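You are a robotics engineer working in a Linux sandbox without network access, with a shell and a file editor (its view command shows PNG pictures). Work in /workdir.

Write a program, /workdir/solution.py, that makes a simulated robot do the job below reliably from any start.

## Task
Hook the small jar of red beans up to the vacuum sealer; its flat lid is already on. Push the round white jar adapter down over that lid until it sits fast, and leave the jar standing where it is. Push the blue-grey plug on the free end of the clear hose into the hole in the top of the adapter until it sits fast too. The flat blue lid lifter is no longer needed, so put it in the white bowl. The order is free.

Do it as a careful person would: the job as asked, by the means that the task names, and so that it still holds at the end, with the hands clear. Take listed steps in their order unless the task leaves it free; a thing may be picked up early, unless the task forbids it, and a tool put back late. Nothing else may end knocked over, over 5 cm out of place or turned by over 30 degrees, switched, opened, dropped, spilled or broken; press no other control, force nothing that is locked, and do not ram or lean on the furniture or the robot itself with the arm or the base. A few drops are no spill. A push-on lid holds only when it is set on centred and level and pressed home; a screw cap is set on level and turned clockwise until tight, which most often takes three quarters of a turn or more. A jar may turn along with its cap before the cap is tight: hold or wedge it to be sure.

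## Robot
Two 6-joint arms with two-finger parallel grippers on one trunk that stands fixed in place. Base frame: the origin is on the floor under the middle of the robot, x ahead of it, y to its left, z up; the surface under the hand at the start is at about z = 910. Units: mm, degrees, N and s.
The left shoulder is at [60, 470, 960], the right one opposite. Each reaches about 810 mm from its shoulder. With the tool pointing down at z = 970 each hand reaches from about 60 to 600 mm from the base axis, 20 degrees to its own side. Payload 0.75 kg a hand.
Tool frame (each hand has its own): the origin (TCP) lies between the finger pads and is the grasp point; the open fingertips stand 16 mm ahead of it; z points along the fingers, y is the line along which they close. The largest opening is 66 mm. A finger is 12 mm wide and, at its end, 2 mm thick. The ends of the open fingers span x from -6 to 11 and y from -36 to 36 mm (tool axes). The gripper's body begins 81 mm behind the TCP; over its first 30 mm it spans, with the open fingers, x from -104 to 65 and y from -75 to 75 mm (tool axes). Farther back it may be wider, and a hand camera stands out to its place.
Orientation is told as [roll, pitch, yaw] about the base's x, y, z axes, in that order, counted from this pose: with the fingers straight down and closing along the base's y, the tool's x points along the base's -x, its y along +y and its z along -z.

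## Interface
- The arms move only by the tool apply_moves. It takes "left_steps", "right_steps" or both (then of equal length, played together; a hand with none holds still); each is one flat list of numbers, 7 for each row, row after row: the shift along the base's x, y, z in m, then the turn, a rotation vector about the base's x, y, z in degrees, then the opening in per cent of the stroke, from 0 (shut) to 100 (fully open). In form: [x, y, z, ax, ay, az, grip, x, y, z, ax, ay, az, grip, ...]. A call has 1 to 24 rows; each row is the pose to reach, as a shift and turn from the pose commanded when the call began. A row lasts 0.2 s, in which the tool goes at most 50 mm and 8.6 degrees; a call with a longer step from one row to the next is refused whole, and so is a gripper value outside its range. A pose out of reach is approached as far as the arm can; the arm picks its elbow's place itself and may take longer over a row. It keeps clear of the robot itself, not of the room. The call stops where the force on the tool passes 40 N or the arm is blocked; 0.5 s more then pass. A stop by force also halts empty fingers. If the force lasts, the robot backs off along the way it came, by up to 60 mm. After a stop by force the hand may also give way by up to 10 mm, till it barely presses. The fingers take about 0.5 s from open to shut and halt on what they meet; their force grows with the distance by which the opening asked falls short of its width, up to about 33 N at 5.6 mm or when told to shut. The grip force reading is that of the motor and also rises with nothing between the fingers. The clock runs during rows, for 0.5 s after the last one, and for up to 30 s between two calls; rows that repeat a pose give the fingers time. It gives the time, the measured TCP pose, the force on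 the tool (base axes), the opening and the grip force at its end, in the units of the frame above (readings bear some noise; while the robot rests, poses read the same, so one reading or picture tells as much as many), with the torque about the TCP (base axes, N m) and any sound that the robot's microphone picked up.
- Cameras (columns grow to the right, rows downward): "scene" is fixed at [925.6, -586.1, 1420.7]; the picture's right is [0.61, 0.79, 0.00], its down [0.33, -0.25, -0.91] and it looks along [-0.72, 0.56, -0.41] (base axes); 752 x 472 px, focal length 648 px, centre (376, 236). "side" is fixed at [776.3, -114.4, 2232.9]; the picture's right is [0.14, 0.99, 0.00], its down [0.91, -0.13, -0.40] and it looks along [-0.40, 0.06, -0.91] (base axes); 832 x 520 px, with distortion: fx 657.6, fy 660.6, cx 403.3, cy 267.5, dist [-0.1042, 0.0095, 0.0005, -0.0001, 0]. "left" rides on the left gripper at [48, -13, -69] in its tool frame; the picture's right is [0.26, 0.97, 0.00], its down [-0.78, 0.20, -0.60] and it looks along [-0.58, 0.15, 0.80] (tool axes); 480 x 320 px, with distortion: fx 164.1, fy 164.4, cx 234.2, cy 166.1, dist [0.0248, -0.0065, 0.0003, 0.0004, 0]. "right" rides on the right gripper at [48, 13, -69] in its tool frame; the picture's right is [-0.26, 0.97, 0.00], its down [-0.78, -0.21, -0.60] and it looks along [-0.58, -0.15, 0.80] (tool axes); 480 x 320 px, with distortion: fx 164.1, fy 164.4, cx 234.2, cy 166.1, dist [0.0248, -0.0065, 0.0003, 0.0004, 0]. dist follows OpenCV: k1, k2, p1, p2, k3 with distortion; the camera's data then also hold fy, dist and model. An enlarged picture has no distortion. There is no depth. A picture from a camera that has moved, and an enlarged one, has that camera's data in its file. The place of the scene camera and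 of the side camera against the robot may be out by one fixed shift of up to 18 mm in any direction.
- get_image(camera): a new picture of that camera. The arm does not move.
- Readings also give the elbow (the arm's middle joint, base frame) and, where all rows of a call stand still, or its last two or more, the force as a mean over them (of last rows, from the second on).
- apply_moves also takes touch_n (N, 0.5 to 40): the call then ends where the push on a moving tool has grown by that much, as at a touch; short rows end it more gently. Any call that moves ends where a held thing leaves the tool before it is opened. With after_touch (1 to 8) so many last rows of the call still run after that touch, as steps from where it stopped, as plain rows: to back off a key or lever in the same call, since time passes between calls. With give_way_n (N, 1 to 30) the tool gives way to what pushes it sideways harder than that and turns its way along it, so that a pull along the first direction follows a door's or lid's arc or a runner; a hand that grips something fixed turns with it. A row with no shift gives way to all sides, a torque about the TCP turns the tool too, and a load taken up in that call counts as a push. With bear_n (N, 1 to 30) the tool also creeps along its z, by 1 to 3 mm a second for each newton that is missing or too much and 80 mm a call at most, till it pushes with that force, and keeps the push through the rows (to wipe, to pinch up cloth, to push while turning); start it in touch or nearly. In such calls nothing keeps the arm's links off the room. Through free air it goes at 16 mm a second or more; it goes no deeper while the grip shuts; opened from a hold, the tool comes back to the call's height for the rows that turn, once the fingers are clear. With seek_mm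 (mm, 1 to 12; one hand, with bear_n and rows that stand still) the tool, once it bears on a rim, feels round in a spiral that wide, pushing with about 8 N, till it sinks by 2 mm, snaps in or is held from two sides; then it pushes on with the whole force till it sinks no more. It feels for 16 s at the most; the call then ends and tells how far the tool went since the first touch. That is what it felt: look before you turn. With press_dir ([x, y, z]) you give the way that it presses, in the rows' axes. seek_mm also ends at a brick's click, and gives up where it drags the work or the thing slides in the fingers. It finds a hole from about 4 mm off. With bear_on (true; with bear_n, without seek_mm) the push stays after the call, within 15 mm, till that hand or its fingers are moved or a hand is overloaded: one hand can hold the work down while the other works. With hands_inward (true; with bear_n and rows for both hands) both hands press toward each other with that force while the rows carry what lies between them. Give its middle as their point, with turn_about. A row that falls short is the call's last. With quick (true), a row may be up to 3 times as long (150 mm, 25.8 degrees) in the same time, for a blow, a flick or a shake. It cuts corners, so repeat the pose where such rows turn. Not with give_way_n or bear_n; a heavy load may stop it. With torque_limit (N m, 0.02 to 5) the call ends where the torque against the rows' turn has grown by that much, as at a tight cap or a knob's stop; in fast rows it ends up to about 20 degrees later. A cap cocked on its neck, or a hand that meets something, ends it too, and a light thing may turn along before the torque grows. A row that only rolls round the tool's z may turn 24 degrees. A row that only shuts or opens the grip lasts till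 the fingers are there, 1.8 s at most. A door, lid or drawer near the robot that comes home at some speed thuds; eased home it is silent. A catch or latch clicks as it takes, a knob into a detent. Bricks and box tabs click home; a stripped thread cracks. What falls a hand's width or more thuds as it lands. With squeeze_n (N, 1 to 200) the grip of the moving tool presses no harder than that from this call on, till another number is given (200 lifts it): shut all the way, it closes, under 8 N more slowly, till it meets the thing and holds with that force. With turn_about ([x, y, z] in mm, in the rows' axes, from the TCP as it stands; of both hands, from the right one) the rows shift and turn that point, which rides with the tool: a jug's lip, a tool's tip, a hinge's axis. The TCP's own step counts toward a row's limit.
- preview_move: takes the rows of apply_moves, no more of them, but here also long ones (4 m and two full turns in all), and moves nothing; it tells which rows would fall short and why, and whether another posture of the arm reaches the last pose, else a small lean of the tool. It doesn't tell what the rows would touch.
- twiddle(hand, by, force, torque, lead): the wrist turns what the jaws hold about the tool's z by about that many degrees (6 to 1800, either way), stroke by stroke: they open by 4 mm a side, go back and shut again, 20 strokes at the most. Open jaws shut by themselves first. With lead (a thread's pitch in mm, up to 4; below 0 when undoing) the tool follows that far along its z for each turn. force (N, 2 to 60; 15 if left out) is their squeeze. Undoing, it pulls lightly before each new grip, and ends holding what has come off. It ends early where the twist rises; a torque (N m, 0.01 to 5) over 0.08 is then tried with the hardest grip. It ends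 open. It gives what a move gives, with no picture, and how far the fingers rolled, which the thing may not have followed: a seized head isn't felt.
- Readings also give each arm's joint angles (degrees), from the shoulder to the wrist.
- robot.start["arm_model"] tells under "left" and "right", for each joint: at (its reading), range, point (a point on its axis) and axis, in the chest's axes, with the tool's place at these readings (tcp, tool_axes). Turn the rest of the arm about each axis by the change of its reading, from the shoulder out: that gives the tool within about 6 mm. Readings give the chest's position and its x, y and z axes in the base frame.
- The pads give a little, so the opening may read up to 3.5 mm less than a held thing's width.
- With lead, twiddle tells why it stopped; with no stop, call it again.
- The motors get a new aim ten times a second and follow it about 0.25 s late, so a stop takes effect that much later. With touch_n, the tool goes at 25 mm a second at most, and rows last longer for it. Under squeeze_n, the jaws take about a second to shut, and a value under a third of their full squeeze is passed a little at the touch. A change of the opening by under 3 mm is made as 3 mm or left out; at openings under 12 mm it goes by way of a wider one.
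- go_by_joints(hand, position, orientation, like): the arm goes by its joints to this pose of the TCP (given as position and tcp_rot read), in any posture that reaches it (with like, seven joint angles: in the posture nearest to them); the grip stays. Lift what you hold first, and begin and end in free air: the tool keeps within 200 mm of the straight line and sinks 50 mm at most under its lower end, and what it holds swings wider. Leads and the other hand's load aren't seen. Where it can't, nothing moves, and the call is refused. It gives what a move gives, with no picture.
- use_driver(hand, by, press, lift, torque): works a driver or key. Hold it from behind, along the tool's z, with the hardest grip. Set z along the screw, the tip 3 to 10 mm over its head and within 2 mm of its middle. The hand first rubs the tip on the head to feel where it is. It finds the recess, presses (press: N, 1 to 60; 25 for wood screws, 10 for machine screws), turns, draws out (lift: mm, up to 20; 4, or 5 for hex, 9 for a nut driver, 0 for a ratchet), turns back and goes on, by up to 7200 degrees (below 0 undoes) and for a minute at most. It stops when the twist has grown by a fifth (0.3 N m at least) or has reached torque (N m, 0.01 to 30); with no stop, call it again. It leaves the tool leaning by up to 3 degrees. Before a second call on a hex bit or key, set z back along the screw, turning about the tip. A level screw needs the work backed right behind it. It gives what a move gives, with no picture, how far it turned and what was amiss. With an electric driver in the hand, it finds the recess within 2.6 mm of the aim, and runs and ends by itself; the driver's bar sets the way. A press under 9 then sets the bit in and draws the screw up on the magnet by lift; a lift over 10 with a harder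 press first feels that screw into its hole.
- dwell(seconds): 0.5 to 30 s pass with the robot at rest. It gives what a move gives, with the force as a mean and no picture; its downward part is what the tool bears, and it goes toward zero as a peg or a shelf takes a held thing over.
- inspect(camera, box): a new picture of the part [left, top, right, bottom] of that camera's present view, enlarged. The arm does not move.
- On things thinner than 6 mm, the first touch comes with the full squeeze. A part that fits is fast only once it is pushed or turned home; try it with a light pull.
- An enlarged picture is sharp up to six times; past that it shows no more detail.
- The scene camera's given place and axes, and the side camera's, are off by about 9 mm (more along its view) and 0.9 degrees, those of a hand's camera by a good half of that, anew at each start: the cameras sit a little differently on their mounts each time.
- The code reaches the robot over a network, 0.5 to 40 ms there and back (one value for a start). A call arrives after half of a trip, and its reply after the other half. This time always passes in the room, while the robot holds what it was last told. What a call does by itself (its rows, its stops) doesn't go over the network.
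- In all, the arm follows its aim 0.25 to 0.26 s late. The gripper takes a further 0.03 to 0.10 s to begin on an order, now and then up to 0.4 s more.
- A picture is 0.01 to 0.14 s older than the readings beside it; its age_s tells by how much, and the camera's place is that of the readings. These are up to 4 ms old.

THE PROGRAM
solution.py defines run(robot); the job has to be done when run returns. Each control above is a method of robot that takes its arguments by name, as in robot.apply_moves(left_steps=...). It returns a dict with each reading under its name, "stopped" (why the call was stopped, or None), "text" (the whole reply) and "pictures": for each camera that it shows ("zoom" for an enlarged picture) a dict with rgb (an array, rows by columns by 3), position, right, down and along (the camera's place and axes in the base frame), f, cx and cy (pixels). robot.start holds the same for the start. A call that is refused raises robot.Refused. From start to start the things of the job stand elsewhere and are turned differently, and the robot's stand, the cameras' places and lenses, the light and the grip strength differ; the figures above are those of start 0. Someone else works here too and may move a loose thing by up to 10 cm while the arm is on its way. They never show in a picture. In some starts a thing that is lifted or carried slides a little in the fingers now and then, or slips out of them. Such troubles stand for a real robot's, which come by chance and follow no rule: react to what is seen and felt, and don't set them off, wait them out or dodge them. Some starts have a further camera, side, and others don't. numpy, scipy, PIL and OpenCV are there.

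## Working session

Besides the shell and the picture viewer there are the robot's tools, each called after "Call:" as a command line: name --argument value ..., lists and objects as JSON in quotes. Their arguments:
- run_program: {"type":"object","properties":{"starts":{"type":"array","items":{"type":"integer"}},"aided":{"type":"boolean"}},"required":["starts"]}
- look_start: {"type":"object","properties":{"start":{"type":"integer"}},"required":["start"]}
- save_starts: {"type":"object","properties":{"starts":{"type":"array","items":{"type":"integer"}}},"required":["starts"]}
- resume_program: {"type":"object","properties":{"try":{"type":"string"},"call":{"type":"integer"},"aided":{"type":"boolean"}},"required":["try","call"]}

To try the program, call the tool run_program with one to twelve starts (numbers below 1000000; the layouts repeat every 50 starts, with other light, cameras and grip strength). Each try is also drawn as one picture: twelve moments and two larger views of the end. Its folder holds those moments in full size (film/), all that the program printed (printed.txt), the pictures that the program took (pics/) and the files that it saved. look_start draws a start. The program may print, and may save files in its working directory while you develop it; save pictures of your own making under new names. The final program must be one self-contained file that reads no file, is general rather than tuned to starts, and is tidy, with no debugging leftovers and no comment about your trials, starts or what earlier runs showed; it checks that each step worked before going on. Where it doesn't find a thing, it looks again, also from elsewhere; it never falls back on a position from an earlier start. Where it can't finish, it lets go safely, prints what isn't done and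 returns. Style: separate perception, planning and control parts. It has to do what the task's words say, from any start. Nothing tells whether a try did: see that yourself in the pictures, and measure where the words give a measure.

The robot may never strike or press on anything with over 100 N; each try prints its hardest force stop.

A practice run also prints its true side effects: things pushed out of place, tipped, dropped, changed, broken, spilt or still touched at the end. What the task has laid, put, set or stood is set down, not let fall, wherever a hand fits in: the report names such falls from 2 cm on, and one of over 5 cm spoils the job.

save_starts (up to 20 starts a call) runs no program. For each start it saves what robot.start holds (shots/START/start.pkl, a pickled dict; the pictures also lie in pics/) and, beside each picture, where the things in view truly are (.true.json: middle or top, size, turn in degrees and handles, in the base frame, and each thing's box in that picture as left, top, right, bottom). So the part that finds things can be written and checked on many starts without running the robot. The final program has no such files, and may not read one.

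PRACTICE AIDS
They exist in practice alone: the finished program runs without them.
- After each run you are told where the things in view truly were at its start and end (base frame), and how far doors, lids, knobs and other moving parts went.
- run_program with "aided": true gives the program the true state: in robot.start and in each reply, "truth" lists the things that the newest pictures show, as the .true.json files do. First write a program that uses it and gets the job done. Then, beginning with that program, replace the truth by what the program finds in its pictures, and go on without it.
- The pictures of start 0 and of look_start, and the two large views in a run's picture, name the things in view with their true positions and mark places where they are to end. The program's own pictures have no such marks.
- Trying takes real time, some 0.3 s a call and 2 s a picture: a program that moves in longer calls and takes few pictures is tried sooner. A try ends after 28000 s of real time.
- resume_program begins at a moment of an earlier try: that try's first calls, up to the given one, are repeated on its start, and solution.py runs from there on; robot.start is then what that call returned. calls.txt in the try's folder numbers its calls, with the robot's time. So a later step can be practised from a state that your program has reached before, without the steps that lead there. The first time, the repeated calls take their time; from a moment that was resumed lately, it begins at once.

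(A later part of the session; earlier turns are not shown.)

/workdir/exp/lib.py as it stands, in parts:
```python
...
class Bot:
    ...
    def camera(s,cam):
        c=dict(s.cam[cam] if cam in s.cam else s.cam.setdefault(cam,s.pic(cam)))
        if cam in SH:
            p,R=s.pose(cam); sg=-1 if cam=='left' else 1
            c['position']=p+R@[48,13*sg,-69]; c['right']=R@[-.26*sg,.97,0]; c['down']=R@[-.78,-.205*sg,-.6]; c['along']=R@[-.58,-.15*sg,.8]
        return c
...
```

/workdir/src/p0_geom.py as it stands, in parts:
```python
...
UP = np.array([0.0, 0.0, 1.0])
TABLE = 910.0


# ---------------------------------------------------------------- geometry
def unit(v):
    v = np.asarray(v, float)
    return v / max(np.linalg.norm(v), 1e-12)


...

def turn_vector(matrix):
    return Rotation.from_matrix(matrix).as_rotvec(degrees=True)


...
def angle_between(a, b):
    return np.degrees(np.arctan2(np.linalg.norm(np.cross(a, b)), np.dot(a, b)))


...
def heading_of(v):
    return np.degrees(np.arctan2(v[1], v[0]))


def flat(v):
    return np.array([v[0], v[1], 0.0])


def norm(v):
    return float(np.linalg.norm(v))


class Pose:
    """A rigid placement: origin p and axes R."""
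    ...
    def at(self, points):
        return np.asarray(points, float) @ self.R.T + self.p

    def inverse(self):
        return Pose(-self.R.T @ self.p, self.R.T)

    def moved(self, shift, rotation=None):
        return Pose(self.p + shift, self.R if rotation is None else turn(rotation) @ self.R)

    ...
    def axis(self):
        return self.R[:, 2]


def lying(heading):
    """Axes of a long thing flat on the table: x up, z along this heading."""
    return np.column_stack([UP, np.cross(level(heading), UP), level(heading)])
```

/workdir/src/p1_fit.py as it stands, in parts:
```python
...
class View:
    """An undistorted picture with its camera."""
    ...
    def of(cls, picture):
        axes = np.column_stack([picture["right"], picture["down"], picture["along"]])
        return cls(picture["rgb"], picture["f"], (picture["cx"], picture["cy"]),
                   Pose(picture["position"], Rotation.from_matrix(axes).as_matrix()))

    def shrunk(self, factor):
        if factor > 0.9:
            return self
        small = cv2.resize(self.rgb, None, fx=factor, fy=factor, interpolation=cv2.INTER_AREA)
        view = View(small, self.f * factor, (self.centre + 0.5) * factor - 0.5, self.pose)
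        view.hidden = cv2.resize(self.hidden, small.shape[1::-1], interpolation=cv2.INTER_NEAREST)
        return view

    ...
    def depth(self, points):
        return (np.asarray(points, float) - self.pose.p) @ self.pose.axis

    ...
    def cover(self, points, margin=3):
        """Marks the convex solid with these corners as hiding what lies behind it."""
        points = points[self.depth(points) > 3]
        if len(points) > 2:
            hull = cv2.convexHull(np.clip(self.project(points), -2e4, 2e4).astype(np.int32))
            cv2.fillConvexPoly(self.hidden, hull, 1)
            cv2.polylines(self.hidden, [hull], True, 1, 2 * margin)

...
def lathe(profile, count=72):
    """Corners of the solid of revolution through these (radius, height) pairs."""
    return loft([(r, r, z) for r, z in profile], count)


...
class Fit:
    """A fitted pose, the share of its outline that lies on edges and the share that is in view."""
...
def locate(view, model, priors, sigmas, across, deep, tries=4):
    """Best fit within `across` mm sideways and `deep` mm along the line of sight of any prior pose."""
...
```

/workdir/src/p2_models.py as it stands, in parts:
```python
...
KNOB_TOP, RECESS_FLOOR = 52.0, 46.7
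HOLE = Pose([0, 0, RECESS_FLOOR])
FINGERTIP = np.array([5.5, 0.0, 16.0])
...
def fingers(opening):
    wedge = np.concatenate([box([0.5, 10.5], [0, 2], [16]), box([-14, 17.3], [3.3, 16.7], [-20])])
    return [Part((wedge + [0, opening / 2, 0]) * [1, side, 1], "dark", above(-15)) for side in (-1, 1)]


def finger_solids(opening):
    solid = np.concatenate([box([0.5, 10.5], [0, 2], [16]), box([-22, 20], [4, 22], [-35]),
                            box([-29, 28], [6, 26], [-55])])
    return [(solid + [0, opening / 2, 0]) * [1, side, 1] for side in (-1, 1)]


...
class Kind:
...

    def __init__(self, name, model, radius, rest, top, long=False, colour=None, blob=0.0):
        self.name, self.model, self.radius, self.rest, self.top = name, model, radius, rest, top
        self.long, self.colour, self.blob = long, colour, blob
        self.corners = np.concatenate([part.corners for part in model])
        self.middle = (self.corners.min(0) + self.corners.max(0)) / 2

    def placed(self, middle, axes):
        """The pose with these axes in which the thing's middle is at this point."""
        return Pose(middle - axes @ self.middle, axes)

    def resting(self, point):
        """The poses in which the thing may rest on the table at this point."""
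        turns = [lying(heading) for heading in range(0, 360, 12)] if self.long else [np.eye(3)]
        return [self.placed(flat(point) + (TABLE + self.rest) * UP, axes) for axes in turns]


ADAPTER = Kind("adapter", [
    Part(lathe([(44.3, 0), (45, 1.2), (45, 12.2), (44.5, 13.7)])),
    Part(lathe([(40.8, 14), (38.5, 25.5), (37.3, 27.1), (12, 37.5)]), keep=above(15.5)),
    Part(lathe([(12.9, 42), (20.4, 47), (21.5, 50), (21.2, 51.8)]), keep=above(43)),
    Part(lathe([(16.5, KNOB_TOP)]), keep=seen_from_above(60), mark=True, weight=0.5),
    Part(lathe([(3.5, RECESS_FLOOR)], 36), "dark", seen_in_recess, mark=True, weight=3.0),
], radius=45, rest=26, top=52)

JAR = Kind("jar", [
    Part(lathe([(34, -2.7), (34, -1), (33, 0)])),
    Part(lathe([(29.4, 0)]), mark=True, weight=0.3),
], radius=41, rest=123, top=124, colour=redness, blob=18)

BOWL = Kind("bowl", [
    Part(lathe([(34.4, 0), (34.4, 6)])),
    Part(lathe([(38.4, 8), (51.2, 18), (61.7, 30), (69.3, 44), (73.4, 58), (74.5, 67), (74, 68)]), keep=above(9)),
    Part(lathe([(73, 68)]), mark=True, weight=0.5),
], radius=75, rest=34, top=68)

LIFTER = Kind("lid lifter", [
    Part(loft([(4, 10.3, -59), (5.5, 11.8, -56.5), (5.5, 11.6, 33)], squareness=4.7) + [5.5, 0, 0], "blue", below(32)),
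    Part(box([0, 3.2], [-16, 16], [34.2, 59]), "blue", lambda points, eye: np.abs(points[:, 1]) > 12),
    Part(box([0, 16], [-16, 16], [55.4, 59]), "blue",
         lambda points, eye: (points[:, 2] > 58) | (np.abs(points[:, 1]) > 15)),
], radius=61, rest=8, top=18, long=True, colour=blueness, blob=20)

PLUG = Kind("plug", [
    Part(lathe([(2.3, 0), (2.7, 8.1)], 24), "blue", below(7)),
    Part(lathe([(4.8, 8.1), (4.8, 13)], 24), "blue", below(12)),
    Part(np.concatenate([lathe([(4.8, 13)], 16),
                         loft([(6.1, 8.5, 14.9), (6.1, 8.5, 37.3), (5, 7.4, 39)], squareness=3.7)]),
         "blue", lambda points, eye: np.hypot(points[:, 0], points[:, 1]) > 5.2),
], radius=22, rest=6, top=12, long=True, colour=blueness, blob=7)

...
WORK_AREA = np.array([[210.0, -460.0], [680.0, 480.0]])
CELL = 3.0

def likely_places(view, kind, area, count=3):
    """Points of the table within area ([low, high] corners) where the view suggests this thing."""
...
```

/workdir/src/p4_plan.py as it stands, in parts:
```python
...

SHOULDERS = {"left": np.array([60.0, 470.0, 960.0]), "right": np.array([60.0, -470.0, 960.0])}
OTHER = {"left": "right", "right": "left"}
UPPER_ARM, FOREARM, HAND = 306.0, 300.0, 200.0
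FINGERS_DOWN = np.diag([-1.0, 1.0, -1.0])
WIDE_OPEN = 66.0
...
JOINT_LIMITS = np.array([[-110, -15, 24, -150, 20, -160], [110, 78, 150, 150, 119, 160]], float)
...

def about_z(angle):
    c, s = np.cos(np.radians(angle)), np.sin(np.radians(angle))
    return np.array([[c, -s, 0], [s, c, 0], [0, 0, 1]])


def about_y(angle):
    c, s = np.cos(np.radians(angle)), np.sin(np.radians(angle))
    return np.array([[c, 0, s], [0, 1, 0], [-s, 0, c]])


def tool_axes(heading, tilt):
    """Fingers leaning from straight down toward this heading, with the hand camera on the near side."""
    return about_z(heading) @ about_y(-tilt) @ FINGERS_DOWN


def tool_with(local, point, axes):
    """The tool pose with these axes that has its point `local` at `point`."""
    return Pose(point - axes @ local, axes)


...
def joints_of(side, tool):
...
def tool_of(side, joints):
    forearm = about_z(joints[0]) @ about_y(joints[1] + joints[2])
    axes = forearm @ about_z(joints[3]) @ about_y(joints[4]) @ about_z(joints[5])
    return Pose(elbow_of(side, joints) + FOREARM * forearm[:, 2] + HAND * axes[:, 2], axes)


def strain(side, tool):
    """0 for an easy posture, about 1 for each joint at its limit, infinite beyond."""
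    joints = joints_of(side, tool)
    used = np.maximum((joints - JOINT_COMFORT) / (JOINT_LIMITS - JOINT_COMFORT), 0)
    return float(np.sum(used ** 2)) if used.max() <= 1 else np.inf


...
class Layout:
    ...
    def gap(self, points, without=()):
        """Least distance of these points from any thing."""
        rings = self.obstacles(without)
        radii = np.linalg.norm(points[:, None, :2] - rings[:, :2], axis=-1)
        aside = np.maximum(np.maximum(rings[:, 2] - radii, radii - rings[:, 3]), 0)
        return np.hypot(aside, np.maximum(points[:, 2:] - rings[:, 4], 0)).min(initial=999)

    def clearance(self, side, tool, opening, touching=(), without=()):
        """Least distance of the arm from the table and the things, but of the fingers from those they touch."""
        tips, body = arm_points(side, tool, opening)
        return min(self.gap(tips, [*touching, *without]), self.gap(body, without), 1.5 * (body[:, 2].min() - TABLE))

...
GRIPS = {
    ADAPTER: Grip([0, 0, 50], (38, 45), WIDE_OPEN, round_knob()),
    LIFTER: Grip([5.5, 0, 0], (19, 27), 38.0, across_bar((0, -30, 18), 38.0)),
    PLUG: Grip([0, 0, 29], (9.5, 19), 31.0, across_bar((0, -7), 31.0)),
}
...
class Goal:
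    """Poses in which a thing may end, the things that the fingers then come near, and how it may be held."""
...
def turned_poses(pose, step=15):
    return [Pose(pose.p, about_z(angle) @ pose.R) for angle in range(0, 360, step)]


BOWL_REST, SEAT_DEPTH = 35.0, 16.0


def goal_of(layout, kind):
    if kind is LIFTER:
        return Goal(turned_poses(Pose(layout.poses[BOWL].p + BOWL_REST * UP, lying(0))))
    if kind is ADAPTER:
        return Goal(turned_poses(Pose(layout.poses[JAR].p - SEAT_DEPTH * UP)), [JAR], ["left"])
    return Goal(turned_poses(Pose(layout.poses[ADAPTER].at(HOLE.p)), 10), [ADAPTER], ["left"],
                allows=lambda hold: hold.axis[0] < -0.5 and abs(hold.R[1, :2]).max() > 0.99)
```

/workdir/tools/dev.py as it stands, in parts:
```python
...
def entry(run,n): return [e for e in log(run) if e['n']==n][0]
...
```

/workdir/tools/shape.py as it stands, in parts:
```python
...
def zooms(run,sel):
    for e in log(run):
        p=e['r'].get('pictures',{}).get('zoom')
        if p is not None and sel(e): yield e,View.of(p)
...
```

```bash
cd /workdir && cat > src/p3_eyes.py <<'E'


# --------------------------------------------------------- perception: cameras

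class Camera:
    """One of the robot's cameras. A hand's camera rides on that arm's tool."""

    def __init__(self, link, name):
        self.link, self.name, self.on_hand = link, name, name in SHOULDERS
        self.lens = link.first_pictures[name]
        self.size = np.array(self.lens["rgb"].shape[1::-1])
        self.mount = self.carrier().inverse() * View.of(self.lens).pose
        self.correction = Pose()

    def carrier(self):
        return self.link.tool(self.name) if self.on_hand else Pose()

    def pose(self):
        return self.carrier() * self.correction * self.mount

    def raw_pixels(self, points):
        local = self.pose().inverse().at(points)
        plane = np.clip(local[:, :2] / np.maximum(local[:, 2:], 1.0), -1.6, 1.6)
        k1, k2 = self.lens.get("dist", (0, 0))[:2]
        square = np.sum(plane ** 2, axis=1, keepdims=True)
        return self.lens["f"] * plane * (1 + k1 * square + k2 * square ** 2) + [self.lens["cx"], self.lens["cy"]]

    def enlarge(self, centre, half):
        centre = np.clip(centre, half, self.size - half)
        frame = [int(round(value)) for value in (*(centre - half), *(centre + half))]
        view = View.of(self.link.call("inspect", camera=self.name, box=frame)["pictures"]["zoom"])
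        view.pose = self.carrier() * self.correction * self.carrier().inverse() * view.pose
        return view

    def without_fingers(self, view):
        if self.on_hand:
            for solid in finger_solids(self.link.opening(self.name)):
                view.cover(self.carrier().at(solid), 4)
        return view

    def overview(self):
        return self.without_fingers(self.enlarge(self.size / 2, self.size / 2))

    def zoom(self, points, margin):
        """An enlarged view of these points and margin mm round them, or None if they are out of sight."""
        middle = self.pose().inverse().at(points.mean(0))
        pixels = self.raw_pixels(points)
        low, high = pixels.min(0), pixels.max(0)
        if middle[2] < 20 or np.any(high < 0) or np.any(low > self.size):
            return None
        spare = margin * self.lens["f"] * norm(middle) / middle[2] ** 2
        low, high = np.maximum(low - spare, 0), np.minimum(high + spare, self.size)
        share = np.clip(np.max((high - low) / self.size), 1 / 6, 1)
        return self.without_fingers(self.enlarge((low + high) / 2, share * self.size / 2))

    def calibrate(self):
        """Finds how the camera sits on its mount from the look of the open fingers; tells if it did."""
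        tool = self.carrier()
        view = self.enlarge(self.size / 2, self.size * 0.24)
        fit = locate(view, fingers(self.link.opening(self.name)), [tool], [6, 6, 6, 0.4, 0.4, 0.4], 15, 18, tries=8)
        keep_fit(self, view, 'fingers', fingers(self.link.opening(self.name)), fit)  #dbg
        if fit.support > 0.7:
            self.correction = fit.pose.inverse() * tool * self.correction
        dbg('mount', self.name, self.correction.p, turn_vector(self.correction.R), fit.support)  #dbg
        return fit.support > 0.7

    def register(self, seen, known):
        """Shifts a fixed camera so that a point that it has seen falls on its known place."""
        if not self.on_hand:
            self.correction = self.correction.moved(known - seen)

    def fit(self, view, kind, priors, doubt, tilt=4.0):
        """The thing's fit within about `doubt` mm of one of the priors, or None if it is not there."""
        if view is None:
            return None
        spin = 15.0 if kind.long else 0.01
        fit = locate(view, kind.model, priors, [doubt] * 3 + [tilt, tilt, spin], doubt, doubt * (1 if self.on_hand else 2))
        keep_fit(self, view, kind.name, kind.model, fit)  #dbg
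        return fit if fit.support > kind.least_support and fit.seen > 0.3 else None

    def measure(self, kind, priors, doubt, tilt=4.0):
        view = self.zoom(np.concatenate([prior.at(kind.corners) for prior in priors]), doubt + 5)
        return self.fit(view, kind, priors, doubt, 2 * tilt if kind.long else tilt)

    def search(self, kind, known):
        """Fits of the thing anywhere on the table, the best first; `known` things are passed over."""
        view = self.overview()
        for other, pose in known.items():
            if other is not kind:
                view.cover(pose.at(other.corners), int(8 * view.f / max(view.depth(pose.p), 100)))
        fits = [self.measure(kind, kind.resting(place), 35, 4 if self.on_hand else 1.5)
                for place in likely_places(view, kind, WORK_AREA)]
        return sorted((fit for fit in fits if fit and fit.seen > 0.6), key=lambda fit: -fit.support)


# ------------------------------------------ perception: a held thing at its seat

class Seat:
    """Where a held thing goes on its base thing, and the heights over that place that matter."""

    def __init__(self, kind, base, point, depth, stages, tolerance):
        self.kind, self.base, self.frame = kind, base, Pose(point)
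        self.depth, self.stages, self.tolerance = depth, stages, tolerance

    def home(self, base_pose):
        """The pose of the thing once it is in."""
        return Pose(base_pose.at(self.frame.p) - self.depth * UP)


SEATS = {
    ADAPTER: Seat(ADAPTER, JAR, [0, 0, 0], depth=16.0, stages=(62, 25, 5), tolerance=0.8),
    PLUG: Seat(PLUG, ADAPTER, HOLE.p, depth=7.7, stages=(35, 14, 4), tolerance=0.6),
}


def near_side(adapter, view):
    """Corners of the part of the adapter that hides what goes into its hole."""
    toward = unit(flat(adapter.inverse().at(view.pose.p)))
    ring = lathe([(21, RECESS_FLOOR), (21, KNOB_TOP), (30, 20)])
    return adapter.at(ring[ring @ toward > np.where(ring[:, 2] > RECESS_FLOOR, 16, 0)])


class Witness:
    """A camera that watches a held thing come to its seat."""

    def __init__(self, camera, seat, base_pose):
        self.camera, self.seat = camera, seat
        self.base, self.known = Fit(base_pose), False

    def report(self, gap, doubt, fingers_at):
        """The thing's pose in the seat's frame and its covariance, or None.

        `gap` is the pose expected there, `fingers_at` the fingers' solids in the thing's frame."""
        kind, base = self.seat.kind, self.seat.base
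        expected = self.base.pose * self.seat.frame * gap
        base_doubt = 4 if self.known else 25
        view = self.camera.zoom(np.concatenate([expected.at(kind.corners), self.base.pose.at(base.corners)]),
                                max(doubt, base_doubt) + 4)
        if view is None:
            return None
        self._fit_base(view.copy(), expected, base_doubt, fingers_at)
        if not self.known:
            return None
        expected = self.base.pose * self.seat.frame * gap
        for solid in fingers_at if doubt < 6 and not self.carries_it else ():
            if view.depth(expected.at(solid[:4].mean(0))) < view.depth(expected.at(GRIPS[kind].point)) - 2:
                view.cover(expected.at(solid))
        if kind is PLUG:
            view.cover(near_side(self.base.pose, view), 1)
        fit = self.camera.fit(view, kind, [expected], doubt, tilt=2 + doubt / 3)
        if fit is None:
            return None
        sight = np.append(fit.pose.p - view.pose.p, np.zeros(3))
        spread = fit.spread + self.base.spread + np.diag([0.04] * 3 + [0.2] * 3)
        spread += np.outer(sight, sight) * (0.012 if kind is PLUG else 0.005) ** 2
        return (self.base.pose * self.seat.frame).inverse() * fit.pose, spread

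    @property
    def carries_it(self):
        return self.camera.name == "left"

    def _fit_base(self, view, expected, doubt, fingers_at):
        """A camera at rest keeps its last good fit of the base while the held thing hides it."""
        if self.known:
            for solid in (self.seat.kind.corners, *fingers_at):
                view.cover(expected.at(solid))
        fit = self.camera.fit(view, self.seat.base, [self.base.pose], doubt, 4 if self.camera.on_hand else 1)
        if fit and (fit.seen > 0.75 or not self.known or self.carries_it):
            self.base, self.known = fit, True
        elif self.carries_it:
            self.known = False


def fuse(expected, reports):
    """The pose on which the (pose, covariance) reports agree; one that is far off counts little."""
    gaps = [np.append(pose.p - expected.p, turn_vector(pose.R @ expected.R.T)) for pose, _ in reports]
    sharpness = [np.linalg.inv(spread) for _, spread in reports]
    weights = np.ones(len(reports))
    for _ in range(8):
        mean = np.linalg.solve(sum(w * s for w, s in zip(weights, sharpness)),
                               sum(w * s @ gap for w, s, gap in zip(weights, sharpness, gaps)))
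        weights = [1 / (1 + (gap - mean) @ s @ (gap - mean) / 10) for s, gap in zip(sharpness, gaps)]
    return expected.moved(mean[:3], mean[3:])
E
cat > src/p5_ctrl.py <<'E'


# ---------------------------------------------------------------------- control

class Trouble(Exception):
    """A step did not work out; the message tells how."""


class Link:
    """The robot's calls, with the newest readings kept at hand."""

    def __init__(self, robot):
        self.robot = robot
        self.first_pictures = robot.start["pictures"]
        self.readings = dict(robot.start)
        self.snaps = 0

    def call(self, name, **arguments):
        try:
            reply = getattr(self.robot, name)(**arguments)
        except self.robot.Refused as refusal:
            raise Trouble(f"{name} was refused: {refusal}") from refusal
        self.readings.update(reply)
        self.snaps += any(line.startswith("heard") and "snap" in line for line in reply["text"].splitlines())
        return reply

    def tool(self, side):
        axes = Rotation.from_euler("xyz", self.readings[f"{side}_tcp_rot"], degrees=True).as_matrix()
        return Pose(self.readings[f"{side}_position"], axes @ FINGERS_DOWN)

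    def opening(self, side):
        return self.readings[f"{side}_opening"]


def steps_between(start, end, longest, widest):
    """Poses on the straight way from start to end, at most these mm and degrees apart."""
    shift, rotation = end.p - start.p, turn_vector(end.R @ start.R.T)
    count = int(np.ceil(max(norm(shift) / longest, norm(rotation) / widest, 1)))
    return [start.moved(shift * k / count, rotation * k / count) for k in range(1, count + 1)]


def way_through(poses, longest, widest):
    return [step for start, end in zip(poses, poses[1:]) for step in steps_between(start, end, longest, widest)]


class Arm:
    """One arm. Its joints stick until their aim leads them by some play, which the moves make up for."""

    PLAY = np.array([0.12, 1.0, 0.3, 0.0, 0.0, 0.0])
    MOST_ROWS = 24

    def __init__(self, link, side):
        self.link, self.side = link, side
        self.lead = np.zeros(6)
        self.grip = WIDE_OPEN
        self.load, self.hold = None, None

    @property
    def pose(self):
        return self.link.tool(self.side)

    def send(self, rows, **options):
        """Plays rows of (shift, turn); tells why the call was stopped, if it was."""
        steps = [float(value) for shift, rotation in rows
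                 for value in (*(shift / 1000), *rotation, 100 * self.grip / WIDE_OPEN)]
        stopped = self.link.call("apply_moves", **{f"{self.side}_steps": steps}, **options)["stopped"]
        if stopped:
            self.lead = np.zeros(6)
        return stopped

    def stay(self, count, **options):
        return self.send([(np.zeros(3), np.zeros(3))] * count, **options)

    def follow(self, poses, pace=30.0):
        start = self.pose
        joints, lead, aims = joints_of(self.side, start), self.lead, [start]
        for pose in way_through([start, *poses], pace, 6.0):
            step = joints_of(self.side, pose) - joints
            joints = joints + step
            lead = np.where(step > 0.04, np.maximum(lead, 0.75 * self.PLAY),
                            np.where(step < -0.04, np.minimum(lead, -0.75 * self.PLAY), lead))
            aims.append(tool_of(self.side, joints + lead - self.lead))
        aims = [start, *way_through(aims, 48.0, 8.3), aims[-1]]
        for first in range(0, len(aims) - 1, self.MOST_ROWS):
            base, *part = aims[first:first + self.MOST_ROWS + 1]
            stopped = self.send([(aim.p - base.p, turn_vector(aim.R @ base.R.T)) for aim in part])
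            if stopped:
                raise Trouble(f"the {self.side} arm was {stopped}")
        self.lead = np.clip(lead + joints - joints_of(self.side, self.pose), -self.PLAY, self.PLAY)
        if self.load and self.link.opening(self.side) < GRIPS[self.load].widths[0] / 2:
            raise Trouble(f"the {self.load.name} slipped out of the fingers")

    def reach(self, goal, tolerance=1.5, tries=3, pace=20.0):
        """Goes straight to the goal through free air and makes up for what it falls short."""
        for _ in range(tries):
            if norm(self.pose.p - goal.p) < tolerance and norm(turn_vector(self.pose.R @ goal.R.T)) < 1.0:
                break
            self.follow([goal], pace)
            if norm(self.pose.p - goal.p) > 30:
                raise Trouble(f"the {self.side} arm fell short of its aim")

    def rise(self, height):
        """Goes straight up, first taking back whatever push the hand exerts."""
        start = self.pose
        for _ in range(4):
            self.follow([self.pose.moved((start.p[2] + height - self.pose.p[2]) * UP)], 12.0)
            if self.pose.p[2] > start.p[2] + 0.6 * height:
                break

    def set_grip(self, opening):
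        if opening != self.grip or abs(self.link.opening(self.side) - opening) > 3:
            self.grip = opening
            self.stay(3)
        if opening > 0:
            self.load = None

    def bear(self, force):
        """Presses straight down with this force; tells whether the arm could."""
        stopped = self.stay(10, bear_n=force, press_dir=[0, 0, -1])
        dbg('bear', force, self.pose.p, self.link.readings[self.side + '_ft_force'], 'snaps', self.link.snaps, stopped, truth_line())  #dbg
        self.lead = np.zeros(6)
        return not stopped

    def press(self, point):
        """Presses down harder and harder with this point of the tool until something snaps; tells if it did."""
        snaps = self.link.snaps
        if not self.bear(4):
            return self.link.snaps > snaps
        start = self.pose.at(point)
        for force in (8, 12, 16, 20, 23, 26, 30):
            if self.link.snaps > snaps or not self.bear(force):
                break
            drift = flat(self.pose.at(point) - start)
            if self.link.snaps == snaps and norm(drift) > 1.5:
                self.send([(-unit(drift) * min(norm(drift), 4), np.zeros(3))] * 2)
        return self.link.snaps > snaps
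E
python - <<'E'
import re
p='/workdir/src/p1_fit.py'; s=open(p).read()
s=s.replace('''    def shrunk(self, factor):
        if factor > 0.9:
            return self
''','''    def copy(self):
        view = View(self.rgb, self.f, self.centre, self.pose)
        view.hidden = self.hidden.copy()
        return view

    def shrunk(self, factor):
        if factor > 0.9:
            return self
''')
open(p,'w').write(s)
p='/workdir/src/p2_models.py'; s=open(p).read()
s=s.replace('''    def __init__(self, name, model, radius, rest, top, long=False, colour=None, blob=0.0):
        self.name, self.model, self.radius, self.rest, self.top = name, model, radius, rest, top
        self.long, self.colour, self.blob = long, colour, blob
''','''    def __init__(self, name, model, radius, rest, least_support, rolls=(), colour=None, blob=0.0):
        self.name, self.model, self.radius, self.rest = name, model, radius, rest
        self.least_support, self.rolls, self.long = least_support, rolls, bool(rolls)
        self.colour, self.blob = colour, blob
''')
s=s.replace('''        turns = [lying(heading) for heading in range(0, 360, 12)] if self.long else [np.eye(3)]
        return [self.placed(flat(point) + (TABLE + self.rest) * UP, axes) for axes in turns]
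''','''        turns = [lying(heading) @ about_z(roll) for roll in self.rolls for heading in range(0, 360, 12)]
        return [self.placed(flat(point) + (TABLE + self.rest) * UP, axes) for axes in turns or [np.eye(3)]]

    def around(self, pose, angle):
        """The pose and, for a long thing, those turned from it about the vertical by up to this angle."""
        angles = range(-angle, angle + 1, 12) if self.long else [0]
        return [self.placed(pose.at(self.middle), about_z(a) @ pose.R) for a in sorted(angles, key=abs)]
''')
s=s.replace("radius=45, rest=26, top=52)","radius=45, rest=26, least_support=0.45)")
s=s.replace("radius=41, rest=123, top=124,","radius=41, rest=123, least_support=0.5,")
s=s.replace("radius=75, rest=34, top=68)","radius=75, rest=34, least_support=0.5)")
s=s.replace("radius=61, rest=8, top=18, long=True,","radius=61, rest=8, least_support=0.55, rolls=(0,),")
s=s.replace("radius=22, rest=6, top=12, long=True,","radius=22, rest=6, least_support=0.45, rolls=(0, 90),")
s=s.replace("CELL = 3.0","CELL = 4.0")
open(p,'w').write(s)
p='/workdir/src/p4_plan.py'; s=open(p).read()
az=s[s.index('def about_z'):s.index('def tool_axes')]
s=s.replace(az,'')
s=s.replace('''BOWL_REST, SEAT_DEPTH = 35.0, 16.0
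''','''BOWL_REST = 35.0
''')
s=s[:s.index('def goal_of')]+'''def goal_of(layout, kind):
    if kind is LIFTER:
        return Goal(turned_poses(Pose(layout.poses[BOWL].p + BOWL_REST * UP, lying(0))))
    seat = SEATS[kind]
    seated = seat.home(layout.poses[seat.base])
    if kind is ADAPTER:
        return Goal(turned_poses(seated), [JAR], ["left"])
    return Goal(turned_poses(seated.moved(seat.depth * UP), 10), [ADAPTER], ["left"],
                allows=lambda hold: hold.axis[0] < -0.5 and abs(hold.R[1, :2]).max() > 0.99)


# --------------------------------------------------- planning: looks and routes

HAND_CAMERA = np.array([48.0, 0.0, -69.0])
FREE_SIGHT = about_y(-8) @ UP
OVER_ALL = TABLE + 175


def lookouts(layout, point, sides, tilts, distances, floor, of=()):
    """(side, tool pose) from which a hand's camera has a clear view of the point, the best first.

    The first of the tilts and of the distances are the ones preferred."""
    found = []
    for side, swing, tilt, distance in itertools.product(sides, (0, -20, 20, -40, 40), tilts, distances):
        axes = tool_axes(heading_of(point - SHOULDERS[side]) + swing, tilt)
        tool = tool_with(HAND_CAMERA + distance * FREE_SIGHT, point, axes)
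        if tool.p[2] > floor and layout.gap(np.linspace(tool.at(HAND_CAMERA), point, 12), of) > 20:
            cost = abs(swing) / 100 + abs(tilt - tilts[0]) / 25 + abs(distance - distances[0]) / 100
            found.append((cost + layout.cost(side, [tool], WIDE_OPEN), side, tool))
    return [(side, tool) for cost, side, tool in sorted(found, key=lambda entry: entry[0]) if cost < np.inf]


def pressing_pose(layout, point):
    """The left tool's pose with its shut fingertips on this point."""
    heading = heading_of(point - SHOULDERS["left"])
    tools = [tool_with(FINGERTIP, point, tool_axes(heading, tilt)) for tilt in (10, 17, 24, 31, 38)]
    return min(tools, key=lambda tool: strain("left", tool.moved(25 * UP)) + angle_between(tool.axis, -UP) / 30)


def route(layout, side, start, goal, opening, load=None, hold=None):
    """Poses from start to goal: up, across by the joints at the least height that clears all, and down."""

    def clear(tool):
        if load is None:
            return tool.p[2] > OVER_ALL - 10 and layout.clearance(side, tool, opening) > 35
        corners = (tool * hold).at(load.corners[::5])
        return min(layout.clearance(side, tool, opening, without=[load]), layout.gap(corners, [load]),
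                   corners[:, 2].min() - TABLE) > 28

    for height in np.arange(min(start.p[2], goal.p[2]), TABLE + 330, 15):
        ends = [np.clip(joints_of(side, end.moved(max(height - end.p[2], 0) * UP)), *JOINT_LIMITS)
                for end in (start, goal)]
        across = [tool_of(side, joints) for joints in np.linspace(*ends, int(np.abs(ends[1] - ends[0]).max() / 3.5) + 2)]
        if all(clear(tool) for tool in across):
            return [*across, goal]
    return None
'''
open(p,'w').write(s)
p='/workdir/src/p0_geom.py'; s=open(p).read()
s=s.replace('def turn_vector(',az+'def turn_vector(')
s=s.replace("TABLE = 910.0\n","""TABLE = 910.0
SHOULDERS = {"left": np.array([60.0, 470.0, 960.0]), "right": np.array([60.0, -470.0, 960.0])}
""")
open(p,'w').write(s)
p='/workdir/src/p4_plan.py'; s=open(p).read()
s=s.replace('''SHOULDERS = {"left": np.array([60.0, 470.0, 960.0]), "right": np.array([60.0, -470.0, 960.0])}
OTHER = {"left": "right", "right": "left"}
''','')
open(p,'w').write(s)
E
```

```text
(no output)
```

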